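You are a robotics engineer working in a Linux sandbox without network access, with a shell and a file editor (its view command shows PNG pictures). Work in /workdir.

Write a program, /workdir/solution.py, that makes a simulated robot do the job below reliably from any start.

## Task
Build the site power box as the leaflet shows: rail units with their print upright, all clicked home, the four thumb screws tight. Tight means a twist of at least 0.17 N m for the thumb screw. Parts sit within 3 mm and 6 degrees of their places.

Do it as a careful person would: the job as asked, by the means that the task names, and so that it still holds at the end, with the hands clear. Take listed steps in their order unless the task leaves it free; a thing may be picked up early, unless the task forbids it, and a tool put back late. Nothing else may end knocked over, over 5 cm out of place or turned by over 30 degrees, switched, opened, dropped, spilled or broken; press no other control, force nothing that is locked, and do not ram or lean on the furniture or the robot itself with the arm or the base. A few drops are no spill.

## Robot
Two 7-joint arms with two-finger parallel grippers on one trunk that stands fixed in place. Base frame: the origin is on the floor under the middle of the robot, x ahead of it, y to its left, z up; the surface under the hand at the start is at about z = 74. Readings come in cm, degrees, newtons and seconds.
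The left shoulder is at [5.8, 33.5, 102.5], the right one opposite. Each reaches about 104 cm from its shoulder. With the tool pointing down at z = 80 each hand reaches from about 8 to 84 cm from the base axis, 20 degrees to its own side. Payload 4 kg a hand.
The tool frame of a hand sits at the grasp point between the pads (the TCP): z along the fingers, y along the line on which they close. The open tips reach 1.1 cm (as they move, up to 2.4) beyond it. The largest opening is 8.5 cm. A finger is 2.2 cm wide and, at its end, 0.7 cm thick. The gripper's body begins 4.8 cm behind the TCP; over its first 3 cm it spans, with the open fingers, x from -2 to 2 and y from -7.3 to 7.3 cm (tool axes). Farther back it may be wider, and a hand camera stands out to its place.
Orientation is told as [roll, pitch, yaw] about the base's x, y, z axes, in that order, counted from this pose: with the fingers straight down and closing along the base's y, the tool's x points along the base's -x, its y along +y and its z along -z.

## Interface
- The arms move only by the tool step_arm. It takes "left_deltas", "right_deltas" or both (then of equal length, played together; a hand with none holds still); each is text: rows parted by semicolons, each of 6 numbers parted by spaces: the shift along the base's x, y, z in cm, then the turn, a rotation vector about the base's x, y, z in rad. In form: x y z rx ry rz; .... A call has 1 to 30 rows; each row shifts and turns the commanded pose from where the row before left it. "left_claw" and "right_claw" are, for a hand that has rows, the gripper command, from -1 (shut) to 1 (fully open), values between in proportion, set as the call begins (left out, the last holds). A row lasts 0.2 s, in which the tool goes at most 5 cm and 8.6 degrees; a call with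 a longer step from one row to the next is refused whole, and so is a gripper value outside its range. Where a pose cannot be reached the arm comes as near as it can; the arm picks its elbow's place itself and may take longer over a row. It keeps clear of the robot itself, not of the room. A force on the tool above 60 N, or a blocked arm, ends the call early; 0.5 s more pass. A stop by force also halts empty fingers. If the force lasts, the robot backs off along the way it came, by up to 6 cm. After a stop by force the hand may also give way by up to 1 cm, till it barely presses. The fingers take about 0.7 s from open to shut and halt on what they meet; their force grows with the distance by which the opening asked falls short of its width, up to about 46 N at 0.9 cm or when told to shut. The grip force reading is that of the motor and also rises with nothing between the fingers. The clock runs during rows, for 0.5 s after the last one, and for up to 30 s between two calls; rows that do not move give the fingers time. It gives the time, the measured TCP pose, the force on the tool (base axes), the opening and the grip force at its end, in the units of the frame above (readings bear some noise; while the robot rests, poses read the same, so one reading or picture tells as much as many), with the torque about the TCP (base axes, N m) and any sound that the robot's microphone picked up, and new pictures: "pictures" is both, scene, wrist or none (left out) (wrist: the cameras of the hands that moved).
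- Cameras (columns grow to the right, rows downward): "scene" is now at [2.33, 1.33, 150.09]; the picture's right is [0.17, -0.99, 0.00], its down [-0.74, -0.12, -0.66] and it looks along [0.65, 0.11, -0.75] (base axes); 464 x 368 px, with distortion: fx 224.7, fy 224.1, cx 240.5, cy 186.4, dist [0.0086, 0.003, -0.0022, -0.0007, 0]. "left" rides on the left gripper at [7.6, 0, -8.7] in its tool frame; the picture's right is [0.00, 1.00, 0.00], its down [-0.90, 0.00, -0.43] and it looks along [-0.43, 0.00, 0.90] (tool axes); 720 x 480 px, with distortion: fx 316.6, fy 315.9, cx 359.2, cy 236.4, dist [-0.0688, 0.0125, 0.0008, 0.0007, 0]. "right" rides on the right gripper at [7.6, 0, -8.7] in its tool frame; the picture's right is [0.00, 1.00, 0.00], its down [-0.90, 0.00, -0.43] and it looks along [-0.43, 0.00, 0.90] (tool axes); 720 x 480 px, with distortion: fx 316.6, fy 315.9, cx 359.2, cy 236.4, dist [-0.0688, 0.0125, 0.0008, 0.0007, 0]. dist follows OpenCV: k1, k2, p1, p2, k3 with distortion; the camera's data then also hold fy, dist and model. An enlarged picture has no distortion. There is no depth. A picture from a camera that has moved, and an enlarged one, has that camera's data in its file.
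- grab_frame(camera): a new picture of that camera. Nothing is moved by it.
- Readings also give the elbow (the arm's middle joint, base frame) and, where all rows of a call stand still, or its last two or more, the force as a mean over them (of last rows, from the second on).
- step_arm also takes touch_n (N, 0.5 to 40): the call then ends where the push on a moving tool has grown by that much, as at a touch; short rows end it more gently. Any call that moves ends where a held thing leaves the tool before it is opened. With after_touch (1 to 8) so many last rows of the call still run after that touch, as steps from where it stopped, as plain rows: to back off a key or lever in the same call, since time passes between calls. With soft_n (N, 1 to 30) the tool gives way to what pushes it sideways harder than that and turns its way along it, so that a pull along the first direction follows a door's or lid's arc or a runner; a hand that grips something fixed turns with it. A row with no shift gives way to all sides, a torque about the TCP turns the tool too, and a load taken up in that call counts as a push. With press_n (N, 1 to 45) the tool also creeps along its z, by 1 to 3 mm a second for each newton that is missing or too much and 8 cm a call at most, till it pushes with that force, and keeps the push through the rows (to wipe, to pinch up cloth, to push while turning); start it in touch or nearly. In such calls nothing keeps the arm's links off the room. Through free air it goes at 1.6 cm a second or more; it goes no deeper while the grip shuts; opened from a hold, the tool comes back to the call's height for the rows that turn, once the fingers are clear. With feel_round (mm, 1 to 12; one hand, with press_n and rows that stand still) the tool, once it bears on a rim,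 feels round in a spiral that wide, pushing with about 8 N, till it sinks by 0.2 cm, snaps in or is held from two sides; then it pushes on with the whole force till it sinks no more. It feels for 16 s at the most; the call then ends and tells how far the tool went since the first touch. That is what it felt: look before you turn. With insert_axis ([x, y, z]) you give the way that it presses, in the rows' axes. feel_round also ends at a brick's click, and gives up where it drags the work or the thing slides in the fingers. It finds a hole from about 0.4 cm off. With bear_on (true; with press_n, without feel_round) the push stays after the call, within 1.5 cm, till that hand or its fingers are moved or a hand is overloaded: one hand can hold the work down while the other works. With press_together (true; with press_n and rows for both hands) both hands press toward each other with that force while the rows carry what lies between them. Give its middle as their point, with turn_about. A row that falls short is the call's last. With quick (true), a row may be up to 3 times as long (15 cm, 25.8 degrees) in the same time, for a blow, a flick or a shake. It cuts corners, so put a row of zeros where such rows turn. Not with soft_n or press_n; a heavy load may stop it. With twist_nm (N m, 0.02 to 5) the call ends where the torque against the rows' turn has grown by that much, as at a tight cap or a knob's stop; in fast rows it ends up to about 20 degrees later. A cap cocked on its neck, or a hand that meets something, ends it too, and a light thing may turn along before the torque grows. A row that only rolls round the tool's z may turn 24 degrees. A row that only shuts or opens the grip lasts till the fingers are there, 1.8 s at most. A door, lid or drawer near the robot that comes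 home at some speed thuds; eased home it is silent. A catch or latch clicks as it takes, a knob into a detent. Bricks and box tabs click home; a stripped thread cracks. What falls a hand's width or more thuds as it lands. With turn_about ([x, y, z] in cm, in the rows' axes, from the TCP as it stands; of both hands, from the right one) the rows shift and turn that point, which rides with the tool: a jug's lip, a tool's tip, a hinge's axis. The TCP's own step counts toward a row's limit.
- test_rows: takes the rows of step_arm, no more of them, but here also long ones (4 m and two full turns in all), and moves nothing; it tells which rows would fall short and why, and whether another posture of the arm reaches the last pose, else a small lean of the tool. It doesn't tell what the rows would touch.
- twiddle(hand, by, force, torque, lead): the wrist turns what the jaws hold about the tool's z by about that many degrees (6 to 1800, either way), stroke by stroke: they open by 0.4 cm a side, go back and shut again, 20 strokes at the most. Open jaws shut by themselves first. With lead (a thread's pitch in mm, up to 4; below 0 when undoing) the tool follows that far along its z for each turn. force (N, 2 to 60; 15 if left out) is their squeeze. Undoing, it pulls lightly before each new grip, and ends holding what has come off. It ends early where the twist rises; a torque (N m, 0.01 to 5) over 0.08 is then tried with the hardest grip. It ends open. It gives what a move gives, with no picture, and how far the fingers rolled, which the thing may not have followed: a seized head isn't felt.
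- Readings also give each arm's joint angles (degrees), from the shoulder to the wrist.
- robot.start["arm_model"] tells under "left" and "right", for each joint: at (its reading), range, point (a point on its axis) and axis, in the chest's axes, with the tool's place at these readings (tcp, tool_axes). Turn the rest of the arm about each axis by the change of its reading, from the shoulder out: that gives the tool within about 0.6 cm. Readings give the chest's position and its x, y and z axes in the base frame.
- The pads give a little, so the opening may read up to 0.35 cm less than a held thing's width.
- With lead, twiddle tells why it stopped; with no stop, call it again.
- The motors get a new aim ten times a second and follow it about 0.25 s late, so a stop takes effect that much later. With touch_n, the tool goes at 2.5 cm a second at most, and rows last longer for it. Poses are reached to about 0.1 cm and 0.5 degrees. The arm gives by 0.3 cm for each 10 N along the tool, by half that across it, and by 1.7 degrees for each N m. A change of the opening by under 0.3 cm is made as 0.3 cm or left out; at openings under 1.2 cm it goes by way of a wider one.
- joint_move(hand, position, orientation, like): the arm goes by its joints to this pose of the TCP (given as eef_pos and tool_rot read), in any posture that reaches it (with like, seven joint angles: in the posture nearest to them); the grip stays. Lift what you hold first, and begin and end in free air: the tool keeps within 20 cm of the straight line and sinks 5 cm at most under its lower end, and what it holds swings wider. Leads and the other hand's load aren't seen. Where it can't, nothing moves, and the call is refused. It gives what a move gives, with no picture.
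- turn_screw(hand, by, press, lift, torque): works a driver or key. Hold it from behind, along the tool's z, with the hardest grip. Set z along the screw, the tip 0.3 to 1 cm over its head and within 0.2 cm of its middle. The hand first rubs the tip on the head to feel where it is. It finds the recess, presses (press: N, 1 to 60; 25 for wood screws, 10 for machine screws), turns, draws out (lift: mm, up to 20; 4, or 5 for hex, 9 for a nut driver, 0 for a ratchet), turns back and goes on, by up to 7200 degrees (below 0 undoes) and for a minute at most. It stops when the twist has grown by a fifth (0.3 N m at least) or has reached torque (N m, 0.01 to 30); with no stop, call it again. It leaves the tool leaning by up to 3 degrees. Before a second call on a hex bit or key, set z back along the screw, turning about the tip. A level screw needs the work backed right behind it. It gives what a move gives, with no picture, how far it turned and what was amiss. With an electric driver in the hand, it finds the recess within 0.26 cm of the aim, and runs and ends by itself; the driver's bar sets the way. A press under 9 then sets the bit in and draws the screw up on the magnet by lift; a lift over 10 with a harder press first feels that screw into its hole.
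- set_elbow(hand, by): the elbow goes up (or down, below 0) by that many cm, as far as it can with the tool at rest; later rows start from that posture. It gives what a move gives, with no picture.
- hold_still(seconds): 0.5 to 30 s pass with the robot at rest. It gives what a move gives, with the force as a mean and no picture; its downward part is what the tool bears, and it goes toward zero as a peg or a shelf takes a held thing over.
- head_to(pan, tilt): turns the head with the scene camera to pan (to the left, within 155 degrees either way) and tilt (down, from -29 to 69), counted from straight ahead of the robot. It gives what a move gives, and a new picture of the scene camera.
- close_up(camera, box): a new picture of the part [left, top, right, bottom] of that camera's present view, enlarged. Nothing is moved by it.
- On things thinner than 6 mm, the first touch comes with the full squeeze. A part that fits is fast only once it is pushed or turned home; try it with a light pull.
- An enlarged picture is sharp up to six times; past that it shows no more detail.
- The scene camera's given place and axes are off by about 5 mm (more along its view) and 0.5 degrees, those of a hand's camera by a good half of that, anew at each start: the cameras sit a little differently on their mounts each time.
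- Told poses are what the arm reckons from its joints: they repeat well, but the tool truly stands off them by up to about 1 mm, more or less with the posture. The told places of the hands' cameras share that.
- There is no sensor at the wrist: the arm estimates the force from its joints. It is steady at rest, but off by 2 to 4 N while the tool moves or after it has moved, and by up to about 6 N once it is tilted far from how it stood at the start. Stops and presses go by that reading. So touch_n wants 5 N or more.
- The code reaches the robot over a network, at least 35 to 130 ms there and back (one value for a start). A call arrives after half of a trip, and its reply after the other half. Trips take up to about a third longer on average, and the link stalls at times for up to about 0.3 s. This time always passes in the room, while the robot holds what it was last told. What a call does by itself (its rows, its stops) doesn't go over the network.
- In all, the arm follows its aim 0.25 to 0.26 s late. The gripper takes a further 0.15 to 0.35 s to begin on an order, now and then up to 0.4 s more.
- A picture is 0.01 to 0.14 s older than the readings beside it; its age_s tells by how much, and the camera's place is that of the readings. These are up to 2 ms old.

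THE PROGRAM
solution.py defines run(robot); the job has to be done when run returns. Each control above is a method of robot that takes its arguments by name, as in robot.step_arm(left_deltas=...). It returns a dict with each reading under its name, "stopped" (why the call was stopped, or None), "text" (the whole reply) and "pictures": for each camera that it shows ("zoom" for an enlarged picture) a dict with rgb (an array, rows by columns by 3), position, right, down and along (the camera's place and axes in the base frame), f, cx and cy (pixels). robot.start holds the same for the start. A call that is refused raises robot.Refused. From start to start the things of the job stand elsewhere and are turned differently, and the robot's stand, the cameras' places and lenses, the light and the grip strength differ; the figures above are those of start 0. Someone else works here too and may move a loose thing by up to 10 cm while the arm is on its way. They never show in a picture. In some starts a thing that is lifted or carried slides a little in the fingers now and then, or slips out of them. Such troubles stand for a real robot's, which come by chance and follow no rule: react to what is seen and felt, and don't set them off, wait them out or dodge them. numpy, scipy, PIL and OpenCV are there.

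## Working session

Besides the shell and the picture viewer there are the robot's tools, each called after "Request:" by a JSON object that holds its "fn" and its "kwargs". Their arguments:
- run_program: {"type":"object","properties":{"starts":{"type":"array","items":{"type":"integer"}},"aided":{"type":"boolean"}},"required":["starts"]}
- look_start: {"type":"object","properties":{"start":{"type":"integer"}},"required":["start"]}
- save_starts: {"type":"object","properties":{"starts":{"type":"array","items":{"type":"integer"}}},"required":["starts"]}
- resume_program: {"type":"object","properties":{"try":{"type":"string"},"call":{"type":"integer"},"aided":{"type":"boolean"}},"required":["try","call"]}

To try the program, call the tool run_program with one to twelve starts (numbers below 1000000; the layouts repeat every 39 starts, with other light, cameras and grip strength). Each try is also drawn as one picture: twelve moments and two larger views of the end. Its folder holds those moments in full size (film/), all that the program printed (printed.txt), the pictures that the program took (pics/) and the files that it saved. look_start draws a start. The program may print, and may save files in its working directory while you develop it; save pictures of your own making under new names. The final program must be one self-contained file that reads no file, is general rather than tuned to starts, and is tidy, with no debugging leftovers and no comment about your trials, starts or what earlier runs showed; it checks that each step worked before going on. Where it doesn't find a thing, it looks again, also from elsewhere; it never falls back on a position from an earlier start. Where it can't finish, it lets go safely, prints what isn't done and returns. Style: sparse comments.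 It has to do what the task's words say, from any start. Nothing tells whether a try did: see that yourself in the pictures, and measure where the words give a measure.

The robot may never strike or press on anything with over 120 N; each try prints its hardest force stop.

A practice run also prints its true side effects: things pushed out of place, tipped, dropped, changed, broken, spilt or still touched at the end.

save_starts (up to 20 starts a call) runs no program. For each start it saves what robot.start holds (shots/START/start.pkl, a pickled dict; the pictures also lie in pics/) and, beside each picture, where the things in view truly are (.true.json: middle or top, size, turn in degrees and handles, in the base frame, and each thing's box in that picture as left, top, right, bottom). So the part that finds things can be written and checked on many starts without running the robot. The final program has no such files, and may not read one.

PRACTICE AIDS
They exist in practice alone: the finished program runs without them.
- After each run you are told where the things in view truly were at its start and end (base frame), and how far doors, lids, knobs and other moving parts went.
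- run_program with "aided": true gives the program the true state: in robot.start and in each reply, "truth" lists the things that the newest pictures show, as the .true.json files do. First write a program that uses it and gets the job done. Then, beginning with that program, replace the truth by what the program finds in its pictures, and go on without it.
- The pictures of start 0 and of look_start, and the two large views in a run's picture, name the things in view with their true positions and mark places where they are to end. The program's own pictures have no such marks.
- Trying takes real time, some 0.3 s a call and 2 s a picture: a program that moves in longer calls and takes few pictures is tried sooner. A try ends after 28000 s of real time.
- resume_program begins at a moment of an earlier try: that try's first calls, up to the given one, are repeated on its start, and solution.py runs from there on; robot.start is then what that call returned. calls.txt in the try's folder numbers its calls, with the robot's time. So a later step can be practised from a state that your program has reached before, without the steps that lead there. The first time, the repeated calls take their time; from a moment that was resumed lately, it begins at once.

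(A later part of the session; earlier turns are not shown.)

```bash
cd /workdir; ls runs | tail -20; grep -n -A12 "Traceback" runs/032_start289/log.txt | head -40; cat my/build.sh
```

```text
030_start241
030_start242
030_start244
030_start245
031_start282
031_start284
031_start285
031_start286
031_start287
031_start288
031_start292
031_start305
032_start289
032_start291
032_start294
032_start295
032_start296
032_start297
032_start298
032_start299
174:FAILED can't multiply sequence by non-int of type 'numpy.bool' Traceback (most recent call last):
175-  File "solution.py", line 2308, in fit_part
176-    if self.advance(kind, seat):
177-       ~~~~~~~~~~~~^^^^^^^^^^^^
178-  File "solution.py", line 2446, in advance
179-    return _advance(self, kind, seat)
180-  File "solution.py", line 2284, in advance
181-    move = self.approach(kind, raised(seat, SCREW_TRAVEL * (kind is SCREW)))
182-  File "solution.py", line 2045, in approach
183-    odd = self.look(arm, thing.centre)
184-  File "solution.py", line 2395, in look
185-    log("  look v%03d" % NCALL[0], "odd", [o.round() for o in r], "; ".join("%s %.2f %s" % (t.kind.name[:6], t.merit, "LOST" if t.pose is None else "d%.2f%s %s" % (np.linalg.norm(t.centre - apply(p, t.kind.shape.centre)), "o" * t.oriented, truth_error(t))) for t, p in before.items() if t.merit is not None))
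186-                                                                  ~~~~~~~~~^^^^^^^^^^^^^^^^^^^^^^^^^^^^^^^^^^^^^^^^^^^^^^^^^^^^^^^^^^^^^^^^^^^^^^^^^^^^^^^^^^^^^^^^^^^^^^^^^^^^^^^^^^^^^^^^^^^^^^^^^^^^^^^^^^^^^^^^^^^^^^^^^^^^^^^^^^^^^^^^^^^^^^^^^^^^^^^^^^^^^^^^^^^^^^^^^^^^^^^^^^^^^^^^^^^^^^^^^^^^^^^^^^^^^^^^
--
194:FAILED can't multiply sequence by non-int of type 'numpy.bool' Traceback (most recent call last):
195-  File "solution.py", line 2308, in fit_part
196-    if self.advance(kind, seat):
197-       ~~~~~~~~~~~~^^^^^^^^^^^^
198-  File "solution.py", line 2446, in advance
199-    return _advance(self, kind, seat)
200-  File "solution.py", line 2284, in advance
201-    move = self.approach(kind, raised(seat, SCREW_TRAVEL * (kind is SCREW)))
202-  File "solution.py", line 2045, in approach
203-    odd = self.look(arm, thing.centre)
204-  File "solution.py", line 2395, in look
205-    log("  look v%03d" % NCALL[0], "odd", [o.round() for o in r], "; ".join("%s %.2f %s" % (t.kind.name[:6], t.merit, "LOST" if t.pose is None else "d%.2f%s %s" % (np.linalg.norm(t.centre - apply(p, t.kind.shape.centre)), "o" * t.oriented, truth_error(t))) for t, p in before.items() if t.merit is not None))
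206-                                                                  ~~~~~~~~~^^^^^^^^^^^^^^^^^^^^^^^^^^^^^^^^^^^^^^^^^^^^^^^^^^^^^^^^^^^^^^^^^^^^^^^^^^^^^^^^^^^^^^^^^^^^^^^^^^^^^^^^^^^^^^^^^^^^^^^^^^^^^^^^^^^^^^^^^^^^^^^^^^^^^^^^^^^^^^^^^^^^^^^^^^^^^^^^^^^^^^^^^^^^^^^^^^^^^^^^^^^^^^^^^^^^^^^^^^^^^^^^^^^^^^^^
--
216:FAILED can't multiply sequence by non-int of type 'numpy.bool' Traceback (most recent call last):
217-  File "solution.py", line 2308, in fit_part
218-    if self.advance(kind, seat):
219-       ~~~~~~~~~~~~^^^^^^^^^^^^
220-  File "solution.py", line 2446, in advance
221-    return _advance(self, kind, seat)
222-  File "solution.py", line 2284, in advance
223-    move = self.approach(kind, raised(seat, SCREW_TRAVEL * (kind is SCREW)))
224-  File "solution.py", line 2045, in approach
225-    odd = self.look(arm, thing.centre)
226-  File "solution.py", line 2395, in look
227-    log("  look v%03d" % NCALL[0], "odd", [o.round() for o in r], "; ".join("%s %.2f %s" % (t.kind.name[:6], t.merit, "LOST" if t.pose is None else "d%.2f%s %s" % (np.linalg.norm(t.centre - apply(p, t.kind.shape.centre)), "o" * t.oriented, truth_error(t))) for t, p in before.items() if t.merit is not None))
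cd /workdir
if [ $# -eq 0 ]; then cat src/*.py | grep -v '  #D$' > solution.py; else cat src/*.py "$@" > solution.py; fi
python -c "import ast;ast.parse(open('solution.py').read())"
```

```bash
cd /workdir; cat src/60_job.py
```

```text
# ---------------------------------------------------------------- the job

AHEAD, AT_HAND = (150, 10, 570, 290), (70, 10, 650, 397)
WIDE_VIEWS = [(-19, 16), (-19, 45), (7, 45), (7, 16)]
CLOSE_VIEWS = [(-22, 11), (-22, 32), (-22, 53), (0, 53), (0, 32), (0, 11), (20, 11), (20, 32), (20, 53)]
ROUND_VIEWS = [(40, range(90, 271, 30), (0, 25, 45)), (33, (100, 115, 130), (45,)), (33, (230, 245, 260), (45,))]
CLICKING = RAIL_UNITS + OUTLETS + [WINDOW]
TIGHT = 0.22


class Job:
    def __init__(self, robot):
        readings = dict(robot.start)
        self.arms = [Arm(robot, name, readings) for name in HANDS]
        self.scene = Scene(table_middle(robot.start["pictures"]["scene"]))
        self.active = self.arms[0]

    def park(self, arm):
        arm.travel(pose((36, 48 * arm.kinematics.side, 105), turn("z", 180) @ DOWN), self.scene.relief(), opening=WIDEST)

    def use(self, arm):
        if self.active is not arm:
            self.park(self.active)
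        self.active = arm

    # ------------------------------------------------------------ looking

    def overlook(self, point, far, arms=None, yaws=range(90, 271, 30), leans=(0, 25, 45)):
        """A picture of a point from far cm away, or None if there is no way there."""
        choices = []
        for arm in arms or self.arms:
            turns = pose(rotation=(turn("z", yaws)[:, None] @ turn("y", leans) @ DOWN).reshape(-1, 3, 3))
            cameras = turns @ arm.mount
            tools = pose(point - far * cameras[:, :3, :3] @ unit(np.array([0, -0.27, 1])) - cameras[:, :3, 3]) @ turns
            costs = arm.kinematics.strain(tools) + angle(arm.aim, tools) / 90 + 3 * (arm is not self.active)
            choices.append((costs.min(), arm, tools[costs.argmin()]))
        cost, arm, tool = min(choices, key=lambda choice: choice[0])
        if np.isfinite(cost):
            with suppress(Failed):
                self.use(arm)
                arm.travel(tool, self.scene.relief(), opening=WIDEST)
                return arm.picture(AHEAD)

    def sweep(self, arm, views, far):
        """Pictures of the arm's half of the table, one by one."""
        for x, y in views:
            place = np.r_[self.scene.table + (x, y * arm.kinematics.side), TABLE_Z]
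            picture = self.overlook(place, far, [arm], [180], [25]) or self.overlook(place, far - 3, [arm])
            if picture:
                yield picture

    def survey(self):
        scene, pictures = self.scene, []
        for arm in self.arms:
            arm.line(raised(arm.aim, max(0, 105 - arm.aim[2, 3])), opening=WIDEST)
        for arm in self.arms[::-1]:
            own = list(self.sweep(arm, WIDE_VIEWS, 48))
            own += filter(None, [self.overlook(np.r_[scene.table - (9, 0), TABLE_Z], 36, [arm], [yaw]) for yaw in (115, 245)])
            arm.camera.balance(own)
            pictures += own
        scene.align(pictures)
        scene.search(pictures, LARGE, single=True)
        calibrate(pictures, scene.known, [])
        scene.find_leaflet(pictures)
        scene.search(pictures)
        calibrate(pictures, [t for t in scene.known if t.kind not in (LEAFLET, WINDOW, SCREW, BUSBAR)], [])
        if scene.lost:
            self.recover([place for picture in pictures for place in scene.strangers(picture)])

    def rescan(self, place, wanted=()):
        """Looks at a place from above and, if one of the wanted things is missing or may have fallen, from two sides."""
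        scene, pictures, focus, unsure = self.scene, [], place, wanted
        for far, yaws, leans in ROUND_VIEWS:
            if unsure and len(pictures) == 1:
                focus = scene.trace(unsure[0], pictures, place) if unsure[0].pose is None else unsure[0].centre
            if (unsure or not pictures) and (picture := self.overlook(np.r_[focus[:2], TABLE_Z + 2], far, None, yaws, leans)):
                pictures.append(picture)
                scene.recheck(pictures)
                scene.search(pictures, levels=[SURE])
                unsure = [thing for thing in wanted if thing.kind.holds and (thing.pose is None or thing.former is None)]
        if pictures:
            for thing in unsure:
                scene.hunt(thing, pictures, focus)
            scene.confirm(pictures[0], place)
            scene.search(pictures, levels=[CONVINCING] * 2)

    def recover(self, suspects=()):
        """Looks for lost things: where they were and at unexplained places, then all over the table and in the case."""
        scene, tried = self.scene, []
        for _ in range(3):
            for thing in scene.lost:
                if thing.pose is None and thing.last is not None:
                    place, thing.last = thing.last, None
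                    self.rescan(place, [thing])
        for place in suspects:
            if scene.lost and all(np.linalg.norm(place - other) > 8 for other in tried):
                tried.append(place)
                self.rescan(place)
        for arm in sorted(self.arms, key=lambda arm: arm is not self.active):
            views = self.sweep(arm, CLOSE_VIEWS, 36)
            while scene.lost and (picture := next(views, None)):
                scene.recheck([picture])
                scene.search([picture])
                tried += scene.strangers(picture)
        for place in [t.centre for t in scene.known if t is scene.case] + tried[:6]:
            if scene.lost:
                self.rescan(place, scene.lost)
        for thing in scene.lost:
            thing.last = None

    def find(self, kind):
        """The loose things of a kind; those astray come before the others."""
        scene = self.scene
        if any(t.last is not None for t in scene.lost) or not {kind, CASE} <= {t.kind for t in scene.known}:
            self.recover()
        for wanted in (CASE, kind):
            if not any(t.kind is wanted for t in scene.known):
                raise Failed(f"the {wanted.name} is not to be seen")
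        things = [t for t in scene.known if t.kind is kind]
        return [t for t in things if t.astray] or things

    def look(self, arm, focus, slides=SLIDES[:1]):
        """Checks the surroundings of a point from where the hand is; returns the places near it that are unexplained."""
        scene, picture = self.scene, arm.picture(AT_HAND, shadow=1.0)
        carried = self.check_hold(arm, picture, slides) if arm.held else []
        scene.confirm(picture, focus, carried)
        return [place for place in scene.strangers(picture, carried) if np.linalg.norm((place - focus)[:2]) < 10]

    def check_hold(self, arm, picture, slides):
        """Measures how the thing lies in the fingers."""
        thing, others, pads = arm.held, self.scene.parts(), backed(arm.tool, 1 - fingertip(arm.gap))
        if arm.emptied:
            raise Failed(f"the {thing.kind.name} slipped")
        thing.pose = arm.tool @ arm.hold
        if refit(thing, [picture], others, IN_HAND, SLID, pads, slides) < BELIED * thing.kind.plainness:
            refit(thing, [picture], others, IN_HAND, SLID, pads, SLIDES)
        thing.merit = judge(thing, [picture], others)  #D
        thing.oriented = thing.oriented or upright(thing.pose) and orient(thing, [picture], others)
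        arm.hold = inv(arm.tool) @ thing.pose
        return thing.parts

    def approach(self, kind, seat):
        """Plans a move and checks it from close by until it holds."""
        scene, move, seen, examined = self.scene, None, None, False
        for attempt in range(7):
            things = self.find(kind)
            move = next_move(scene, self.arms, [move.thing] if move and move.thing in things else things, seat, move)
            arm, thing, view, before = move.arm, move.thing, move.viewpoint, move.thing.pose
            if seen is thing and arm is self.active and (attempt > 3 or distance(arm.aim, view) < 8 and angle(arm.aim, view) < 35):
                return move
            with move.shunned_on_failure():
                self.use(arm)
                arm.travel(view, self.scene.relief(), glide(view, move.tool), WIDEST)
            odd = self.look(arm, thing.centre)
            seen = thing if all(t.last is None for t in scene.lost) else None
            if seen and not examined and (odd or move.anchor is not None and not thing.oriented):
                self.rescan(odd[0] if odd else thing.centre)
                seen, examined = None, True
            elif seen and attempt > 1 and distance(before, thing.pose) < 0.3 and angle(before, thing.pose) < 4:
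                return move
        raise Failed(f"the {kind.name} could not be made out")

    # ------------------------------------------------------------ handling

    def take(self, move):
        arm, thing, grasp, tool = move.arm, move.thing, move.grasp, move.tool
        along_pads = unit(Z - tool[2, 1] * tool[:3, 1])
        way = [pose(2.5 * along_pads) @ tool] * bool(along_pads[2] < 0.98) + [tool]
        arm.travel(way[0], self.scene.relief(), way, grasp.opening)
        if not all(arm.lower(at, 12, 0.3) for at in way):
            raise Failed(f"the fingers met something at the {thing.kind.name}")
        arm.grip(0.0)
        if thing.kind is SCREW and SCREW_HEAD < arm.gap < grasp.width:
            grasp = grasp._replace(width=round(arm.gap, 1))
        if not -0.45 < arm.gap - grasp.width < 0.25:
            arm.grip(grasp.opening)
            arm.line(raised(way[0], 2))
            self.scene.lose(thing, gone=True)
            raise Failed(f"the fingers did not close on the {thing.kind.name}")
        arm.held, arm.hold, arm.grasp, arm.clicked = thing, inv(grasp.tool), grasp, False
        self.scene.things.remove(thing)

    def hand_over(self, giver):
        """Passes a busbar that is held edgeways to the other hand, which can stand it up."""
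        taker = next(arm for arm in self.arms if arm is not giver)
        place, grasp = meeting(self.scene, giver, taker)
        self.hover(Move(0, giver.held, giver, giver.grasp, place))
        tool = giver.tool @ giver.hold @ grasp.tool
        try:
            taker.travel(backed(tool, 6), self.scene.relief(), [tool], grasp.opening)
            if taker.lower(tool, 12, 0.3):
                taker.grip(0.0)
            if abs(taker.gap - grasp.width) > 0.3:
                taker.grip(grasp.opening)
                taker.line(backed(tool, 6))
                raise Failed("the busbar could not be handed over")
        except Failed:
            self.park(taker)
            raise
        taker.held, taker.hold, taker.grasp = giver.held, inv(grasp.tool), grasp
        giver.held, self.active = None, taker
        giver.grip(giver.grasp.opening)
        giver.line(backed(giver.aim, 8))
        self.park(giver)

    def drag(self, move):
        arm, thing, tool = move.arm, move.thing, move.tool
        shift = move.goal @ inv(thing.pose)
        arm.travel(tool, self.scene.relief(), [shift @ tool], 0.0)
        arm.lower(raised(tool, -0.6), 7, 0)
        if abs(arm.tool[2, 3] - tool[2, 3]) < 0.4:
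            pressing = raised(arm.aim, -0.25)
            arm.run([pressing] + glide(pressing, shift @ pressing, 0.6))
            thing.pose = move.goal
        arm.line(raised(arm.aim, 2.5), 0.6)
        thing.handled += 1
        self.scene.lose(thing)

    def release(self, arm):
        thing = arm.held
        thing.pose = arm.tool @ arm.hold
        arm.grip(arm.grasp.opening)
        arm.held = None
        arm.line(raised(arm.aim, 2.5), 1.25)
        return thing

    def leave(self, thing, astray=False):
        """Enters a thing that the hand has let go of among those that lie about."""
        self.scene.things.append(thing)
        thing.astray, thing.trust, thing.handled = astray, 1, thing.handled + 1
        if astray or thing.kind.at_rest(thing.pose):
            thing.put(thing.pose)
        else:
            self.scene.lose(thing, gone=True)

    def hover(self, move, slides=SLIDES[:1]):
        """Lifts the held thing, brings it straight over its place and returns the tool's pose at that place."""
        arm, scene = move.arm, self.scene
        arm.free(glide(arm.aim, raised(arm.aim, 1.5), 0.75))
        for _ in range(3):
            arm.travel(move.goal @ inv(arm.hold), scene.relief())
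            self.look(arm, move.goal[:3, 3], slides)
            if move.anchor is not None and move.anchor.pose is None:
                raise Failed("the case has moved")
            tool = move.goal @ inv(arm.hold)
            above = raised(tool, arm.aim[2, 3] - tool[2, 3])
            if distance(above, arm.aim) < 1 and angle(above, arm.aim) < 6:
                break
        planned = move.goal @ arm.grasp.tool
        slid = distance(tool, planned) > 0.5 or angle(tool, planned) > 5
        if slid and not has_room(tool[None], arm.grasp.width, arm.grasp.opening, scene.relief(), 0.4)[0]:
            raise Failed(f"the {move.thing.kind.name} has slid in the fingers")
        arm.free(glide(arm.aim, above))
        return tool

    def set_down(self, move):
        arm = move.arm
        tool = self.hover(move)
        arm.lower(raised(tool, -0.15), 10, 0.8)
        if arm.emptied:
            raise Failed(f"the {move.thing.kind.name} slipped")
        if distance(arm.tool, tool) > 1.25:
            self.scene.block(move.goal)
            raise Failed(f"the {move.thing.kind.name} could not be set down")
        self.leave(self.release(arm))

    def gauge(self, arm, tool):
        """Touches the cover beside the hole with the screw's tip; returns the tool's pose at the hole, corrected by what was felt."""
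        case, relief = self.scene.case.pose, self.scene.relief()
        inward = -np.sign(apply(inv(case), (tool @ arm.hold)[:3, 3]))
        spots = pose(np.array([(1.1, 0, 0), (0.8, 0.8, 0), (0, 1.1, 0)]) * inward @ case[:3, :3].T) @ raised(tool, SCREW_SINK)
        spot = spots[np.argmin(relief.lacking(spots, np.vstack(hand_points(SCREW_HEAD, SCREW_HEAD)[:2]), 1))]
        arm.free(glide(arm.aim, raised(spot, arm.aim[2, 3] - spot[2, 3])))
        arm.lower(raised(spot, 0.9), 10, 0.3)
        arm.lower(raised(spot, -1.0), 10, 0, 0.15)
        error = arm.tool[2, 3] - spot[2, 3]
        log("  gauge %.2f" % error)  #D
        if arm.emptied or abs(error) > 0.85:
            raise Failed("the thumb screw has slid in the fingers")
        return raised(tool, error)

    def feel_in(self, arm, tool, radius):
        """Lowers the held thing at its place, then at spots around that, until it sinks in."""
        kind = arm.held.kind
        allowed, depth, step, stretch = 0.7 if kind in RAIL_UNITS + OUTLETS else 0.32, 1.5, 2.0, 1
        if kind is SCREW:
            tool, allowed, depth, step, stretch = self.gauge(arm, tool), 0.18, 0.7, 0.15, 2
        across = unit(tool[:3, 1] * (1, 1, 0))
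        ring = turn("z", [0, 180, 60, 240, 120, 300])[:, :2, 0] @ [stretch * np.cross(across, Z), across]
        for aside in [0 * X, *(radius * ring)]:
            spot = pose(aside) @ tool
            if aside.any() or kind is SCREW:
                arm.free([raised(arm.aim, 0.6), raised(spot, arm.aim[2, 3] + 0.6 - spot[2, 3])])
            sunk = arm.lower(raised(spot, -depth), 10, depth + allowed, step)
            log("  proud %.2f" % (arm.tool[2, 3] - tool[2, 3]))  #D
            if arm.emptied:
                raise Failed(f"the {kind.name} slipped")
            if sunk:
                return arm.tool[2, 3] - tool[2, 3] > -0.6 * depth
        return False

    def press_home(self, arm):
        """Presses the held part down; one that should click and does not is pressed harder and tried with a light pull."""
        kind = arm.held.kind
        if kind not in (SCREW, COVER):
            arm.line(raised(arm.aim, -5), 1.0, touch_n=40)
        if kind not in CLICKING or arm.clicked:
            return True
        rest = arm.aim
        arm.run(glide(rest, raised(rest, -1.5), 0.3) + [raised(rest, -1.5), rest])
        if arm.clicked or arm.line(raised(rest, 1), 0.25, touch_n=7)["stopped"]:
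            arm.line(rest)
            return True
        return False

    def seat(self, move):
        arm, thing, kind = move.arm, move.thing, move.thing.kind
        twins = move.goal @ kind.same
        home = kind in CLICKING and np.any((distance(twins, thing.pose) < 0.5) & (angle(twins, thing.pose) < 5)) and self.press_home(arm)
        for radius, slides in ((0.15, SLIDES[:1]), (0.3, SLIDES), (0.2, SLIDES)):
            home = home or self.feel_in(arm, self.hover(move, slides), radius) and self.press_home(arm)
        if not home:
            raise Failed(f"the {kind.name} does not go into its place")
        self.release(arm)

    def run_down(self, arm, stroke):
        """Turns a screw with the full grip: first past the length of its thread, then until a slow twist meets the torque."""
        step = angle(stroke[0], stroke[1])
        for turned in np.arange(0, 2 * SCREW_TURN, step * (len(stroke) - 1)):
            arm.grip(0.0)
            if abs(arm.gap - SCREW_HEAD) > 0.4:
                raise Failed("the fingers did not close on the thumb screw")
            slow = round(22 / step) if turned > SCREW_TURN + 90 else 0
            if slow and "torque" in (arm.line(stroke[slow], 1.7, twist_nm=TIGHT)["stopped"] or ""):
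                return
            arm.free(stroke[slow + 1:])
            arm.grip(SCREW_HEAD + 1)
            arm.free(stroke[-2::-1])
        raise Failed("a thumb screw does not tighten")

    def tighten(self, screw, seat):
        scene = self.scene
        arm, stroke = best_stroke(scene, sorted(self.arms, key=lambda arm: arm is not self.active), screw, seat)
        log("NOTE stroke", arm.name, len(stroke), tilt(stroke[0]).round())  #D
        self.use(arm)
        arm.travel(arm.within_reach(standoff(scene.case.pose @ stroke[0])), scene.relief(), scene.case.pose @ stroke, WIDEST)
        self.look(arm, screw.centre)
        if not self.standing([screw], seat):
            raise Failed("a thumb screw does not stand in its hole")
        stroke = list(scene.case.pose @ stroke)
        arm.travel(stroke[0], scene.relief(), stroke, SCREW_HEAD + 1)
        try:
            if not arm.lower(stroke[0], 12, 0.3):
                raise Failed("the fingers met something at the thumb screw")
            self.run_down(arm, stroke)
        finally:
            arm.grip(SCREW_HEAD + 1)
            arm.line(raised(arm.aim, 3))
        scene.things.remove(screw)

    def standing(self, screws, seat):
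        """The screw that stands in a seat, if any."""
        case = self.scene.case.pose
        return next((s for s in screws if case is not None and s.pose is not None and upright(s.pose) and distance(s.pose, case @ seat) < 0.9), None)

    def let_go(self):
        """Frees the hand: sets down what it holds, also if that has turned in the fingers, or notes where it fell."""
        arm, scene = self.active, self.scene
        for attempt in range(4):
            if arm.emptied:
                thing, arm.held = arm.held, None
                if arm.gap > 0.4:
                    arm.lower(raised(arm.aim, TABLE_Z - arm.aim[2, 3]), 10, 0)
                    arm.grip(min(arm.gap + 1, WIDEST))
                thing.pose = pose(np.clip(arm.trail[:3, 3] - arm.tool[:3, 3], -4, 4)) @ arm.tool @ arm.hold
                scene.things.append(thing)
                scene.lose(thing, gone=True)
                thing.shunned = []
                arm.line(arm.within_reach(raised(arm.aim, 7)))
            with suppress(Exception):
                if arm.held and attempt < 3:
                    self.set_down(Planner(scene, self.arms, arm.held, None).stow(arm))
                elif arm.held:
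                    arm.lower(raised(arm.aim, TABLE_Z - arm.aim[2, 3]), 10, 0)
                    self.leave(self.release(arm))

    def advance(self, kind, seat):
        """One move toward fitting a part; tells whether it is fitted."""
        things = self.find(kind)
        if kind is SCREW and (screw := self.standing(things, seat)):
            self.tighten(screw, seat)
            return True
        move = self.approach(kind, raised(seat, SCREW_TRAVEL * (kind is SCREW)))
        if not move.grasp.width:
            self.drag(move)
            return False
        with move.shunned_on_failure():
            self.take(move)
            if move.place is None:
                if kind is BUSBAR and move.grasp.width > 2:
                    self.hand_over(move.arm)
                self.let_go()
            elif move.anchor is None:
                self.set_down(move)
            else:
                self.seat(move)
        if move.anchor is not None and kind is SCREW:
            move.thing.pose = move.goal
            self.leave(move.thing, astray=True)
        return move.anchor is not None and kind is not SCREW

    def fit_part(self, kind, seat):
        """Works on a part until it is fitted; after every second mishap it takes a fresh look at the part and the case."""
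        scene, troubles = self.scene, []
        for _ in range(18):
            try:
                if self.advance(kind, seat):
                    return scene.case.seated.append((kind, seat))
            except Exception as failure:
                log("FAILED", failure, "" if isinstance(failure, Failed) else traceback.format_exc())  #D
                troubles.append(str(failure))
                self.let_go()
                if troubles.count(troubles[-1]) > 4:
                    break
                if len(troubles) % 2 == 0 and not scene.lost:
                    for place in [t.centre for t in scene.known if t.kind in (kind, CASE)]:
                        self.rescan(place)
        raise Failed(troubles[-1] if troubles else f"the {kind.name} could not be brought to its place")

    def undone(self):
        return [f"{kind.name} not {'tight' if kind is SCREW else 'fitted'}" for kind, _ in STEPS[len(self.scene.case.seated):]]


def run(robot):
    job = Job(robot)
    try:
        job.survey()
        for kind, place in STEPS:
            job.fit_part(kind, pose(place))
    except Exception as failure:
        print(f"Stopped: {failure}.")
    for arm in job.arms:
        with suppress(Failed):
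            job.park(arm)
    print("Not done: " + ", ".join(job.undone()) if job.undone() else "The power box is built.")
```

```bash
cd /workdir; grep -n "def upright" -A4 src/*.py; cat my/tw.py; grep -E "^T[WH]" runs/032_start291/log.txt | cut -c1-150 | head -150
```

```text
src/50_plan.py:43:def upright(at):
src/50_plan.py-44-    return at[2, 2] > 0.9
src/50_plan.py-45-
src/50_plan.py-46-
src/50_plan.py-47-def standoff(tool):
def run_down(self, arm, stroke):
    step = angle(stroke[0], stroke[1]); tz = lambda: "%.2f" % arm.reading("ft_torque")[2]
    def height():
        if tilt(stroke[0]) > 1: return
        arm.line(raised(stroke[0], 2.5)); arm.grip(0.0)
        arm.lower(raised(stroke[0], 0.3), 10, 0, 0.1)
        log("TH %.2f" % (arm.tool[2, 3] - stroke[0][2, 3]))
        arm.line(raised(stroke[0], 2.5)); arm.grip(SCREW_HEAD + 1); arm.line(stroke[0])
    height()
    for turned in np.arange(0, SCREW_TURN + 600, step * (len(stroke) - 1)):
        arm.grip(0.0); t = [tz()]
        slow = round(22 / step)
        r = arm.line(stroke[slow], 1.7, twist_nm=TIGHT)["stopped"]; t.append(tz()); a = angle(arm.tool, stroke[0])
        arm.free(glide(arm.aim, stroke[slow]) + stroke[slow + 1:]); t.append(tz())
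        arm.grip(SCREW_HEAD + 1); t.append(tz())
        arm.free(stroke[-2::-1]); t.append(tz())
        log("TW", arm.name, len(stroke), int(round(turned)), re.search(r"row (\d+)", r)[1] if r else "-", "%.0f" % a, *t)
    height()
Job.run_down = run_down
TH 1.79
TW left 9 0 - 22 0.00 0.06 0.03 0.01 0.13
TW left 9 180 - 22 0.21 -0.03 0.07 0.02 0.00
TW left 9 360 - 22 0.06 0.03 0.03 0.06 0.06
TW left 9 540 - 22 0.08 0.11 0.12 0.08 0.04
TW left 9 720 - 22 0.06 0.16 -0.06 0.08 0.06
TW left 9 900 - 22 0.08 0.02 0.12 0.09 0.00
TW left 9 1080 - 22 0.04 0.19 -0.04 -0.04 0.06
TW left 9 1260 - 22 0.11 0.18 0.13 0.01 0.11
TW left 9 1440 - 22 0.09 -0.06 0.09 0.05 0.12
TW left 9 1620 - 22 0.14 -0.03 0.09 0.05 0.03
TW left 9 1800 - 22 0.01 0.07 0.07 -0.03 -0.01
TW left 9 1980 - 22 0.02 0.04 -0.03 0.04 -0.06
TW left 9 2160 3 5 -0.01 -0.13 0.30 0.04 0.06
TW left 9 2340 2 1 -0.07 -0.19 0.18 0.06 0.10
TW left 9 2520 2 1 0.17 -0.04 0.21 0.04 0.01
TW left 9 2700 3 5 -0.05 0.00 -0.01 0.06 0.02
TH 1.19
TH 1.73
TW right 9 0 - 23 -0.10 -0.22 -0.10 -0.20 -0.08
TW right 9 180 - 22 -0.05 -0.29 -0.08 -0.22 -0.28
TW right 9 360 - 22 -0.30 -0.18 -0.27 -0.28 -0.13
TW right 9 540 - 23 -0.10 -0.28 -0.17 -0.12 -0.09
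TW right 9 720 - 23 -0.16 -0.14 -0.35 -0.34 -0.09
TW right 9 900 - 23 -0.16 -0.18 -0.05 -0.08 -0.17
TW right 9 1080 - 22 -0.14 -0.13 -0.27 -0.33 -0.28
TW right 9 1260 4 9 -0.29 -0.04 -0.28 -0.31 -0.36
TW right 9 1440 - 22 -0.25 -0.25 -0.04 -0.10 -0.14
TW right 9 1620 - 22 -0.09 -0.19 -0.08 -0.25 -0.24
TW right 9 1800 - 22 -0.26 -0.15 -0.23 -0.14 -0.14
TW right 9 1980 - 22 -0.17 -0.21 0.10 -0.13 -0.14
TW right 9 2160 2 1 -0.33 -0.49 -0.20 -0.26 -0.24
TW right 9 2340 2 1 -0.49 -0.38 -0.31 -0.26 -0.01
TW right 9 2520 7 16 0.09 -0.28 -0.06 -0.28 -0.29
TW right 9 2700 2 1 -0.08 -0.59 0.07 -0.17 -0.05
TH 1.17
TH 1.79
TW left 9 0 - 22 0.10 0.07 0.06 -0.03 0.13
TW left 9 180 - 23 0.13 0.10 0.11 0.08 -0.03
TW left 9 360 - 22 0.00 0.17 0.01 0.01 -0.04
TW left 9 540 - 22 -0.02 0.07 -0.02 0.08 0.04
TW left 9 720 - 22 0.05 -0.01 0.09 0.08 0.02
TW left 9 900 - 22 0.03 0.09 0.01 0.04 0.07
TW left 9 1080 - 22 0.12 0.06 0.02 0.01 0.01
TW left 9 1260 - 22 0.03 -0.06 0.06 0.10 0.14
TW left 9 1440 - 22 0.20 0.03 0.09 0.14 0.05
TW left 9 1620 - 22 0.09 0.10 0.09 0.03 0.02
TW left 9 1800 - 22 0.02 0.05 -0.02 0.15 -0.01
TW left 9 1980 - 22 0.04 0.09 0.01 -0.01 0.07
TW left 9 2160 7 18 0.05 -0.04 0.26 0.03 -0.03
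TW left 9 2340 2 1 0.06 -0.07 0.27 0.11 0.04
TW left 9 2520 3 5 0.03 -0.01 0.13 0.08 0.03
TW left 9 2700 5 10 0.01 -0.05 0.36 0.16 0.09
TH 1.18
TH 1.78
TW left 9 0 - 23 0.01 -0.02 0.08 0.06 0.12
TW left 9 180 - 22 0.06 0.00 0.04 0.11 0.03
TW left 9 360 - 22 0.04 0.05 0.09 0.11 -0.02
TW left 9 540 8 20 -0.04 0.08 0.08 0.07 0.13
TW left 9 720 - 23 0.12 0.01 0.14 0.06 0.07
TW left 9 900 - 22 0.08 -0.01 0.12 0.17 0.18
TW left 9 1080 - 23 0.15 0.00 0.12 0.08 -0.03
TW left 9 1260 - 22 -0.02 0.14 -0.02 0.06 -0.02
TW left 9 1440 - 23 0.03 -0.05 0.01 0.00 0.10
TW left 9 1620 - 22 0.09 0.07 0.14 0.02 0.06
TW left 9 1800 - 22 0.05 -0.05 -0.05 0.01 -0.06
TW left 9 1980 - 22 0.00 0.07 0.01 0.03 0.12
TW left 9 2160 2 3 -0.04 -0.12 0.39 0.15 0.04
TW left 9 2340 2 1 -0.09 -0.09 0.23 0.00 0.07
TW left 9 2520 8 16 0.03 -0.13 0.34 0.13 0.08
TW left 9 2700 2 0 0.11 0.00 0.18 -0.03 0.12
TH 1.20
```

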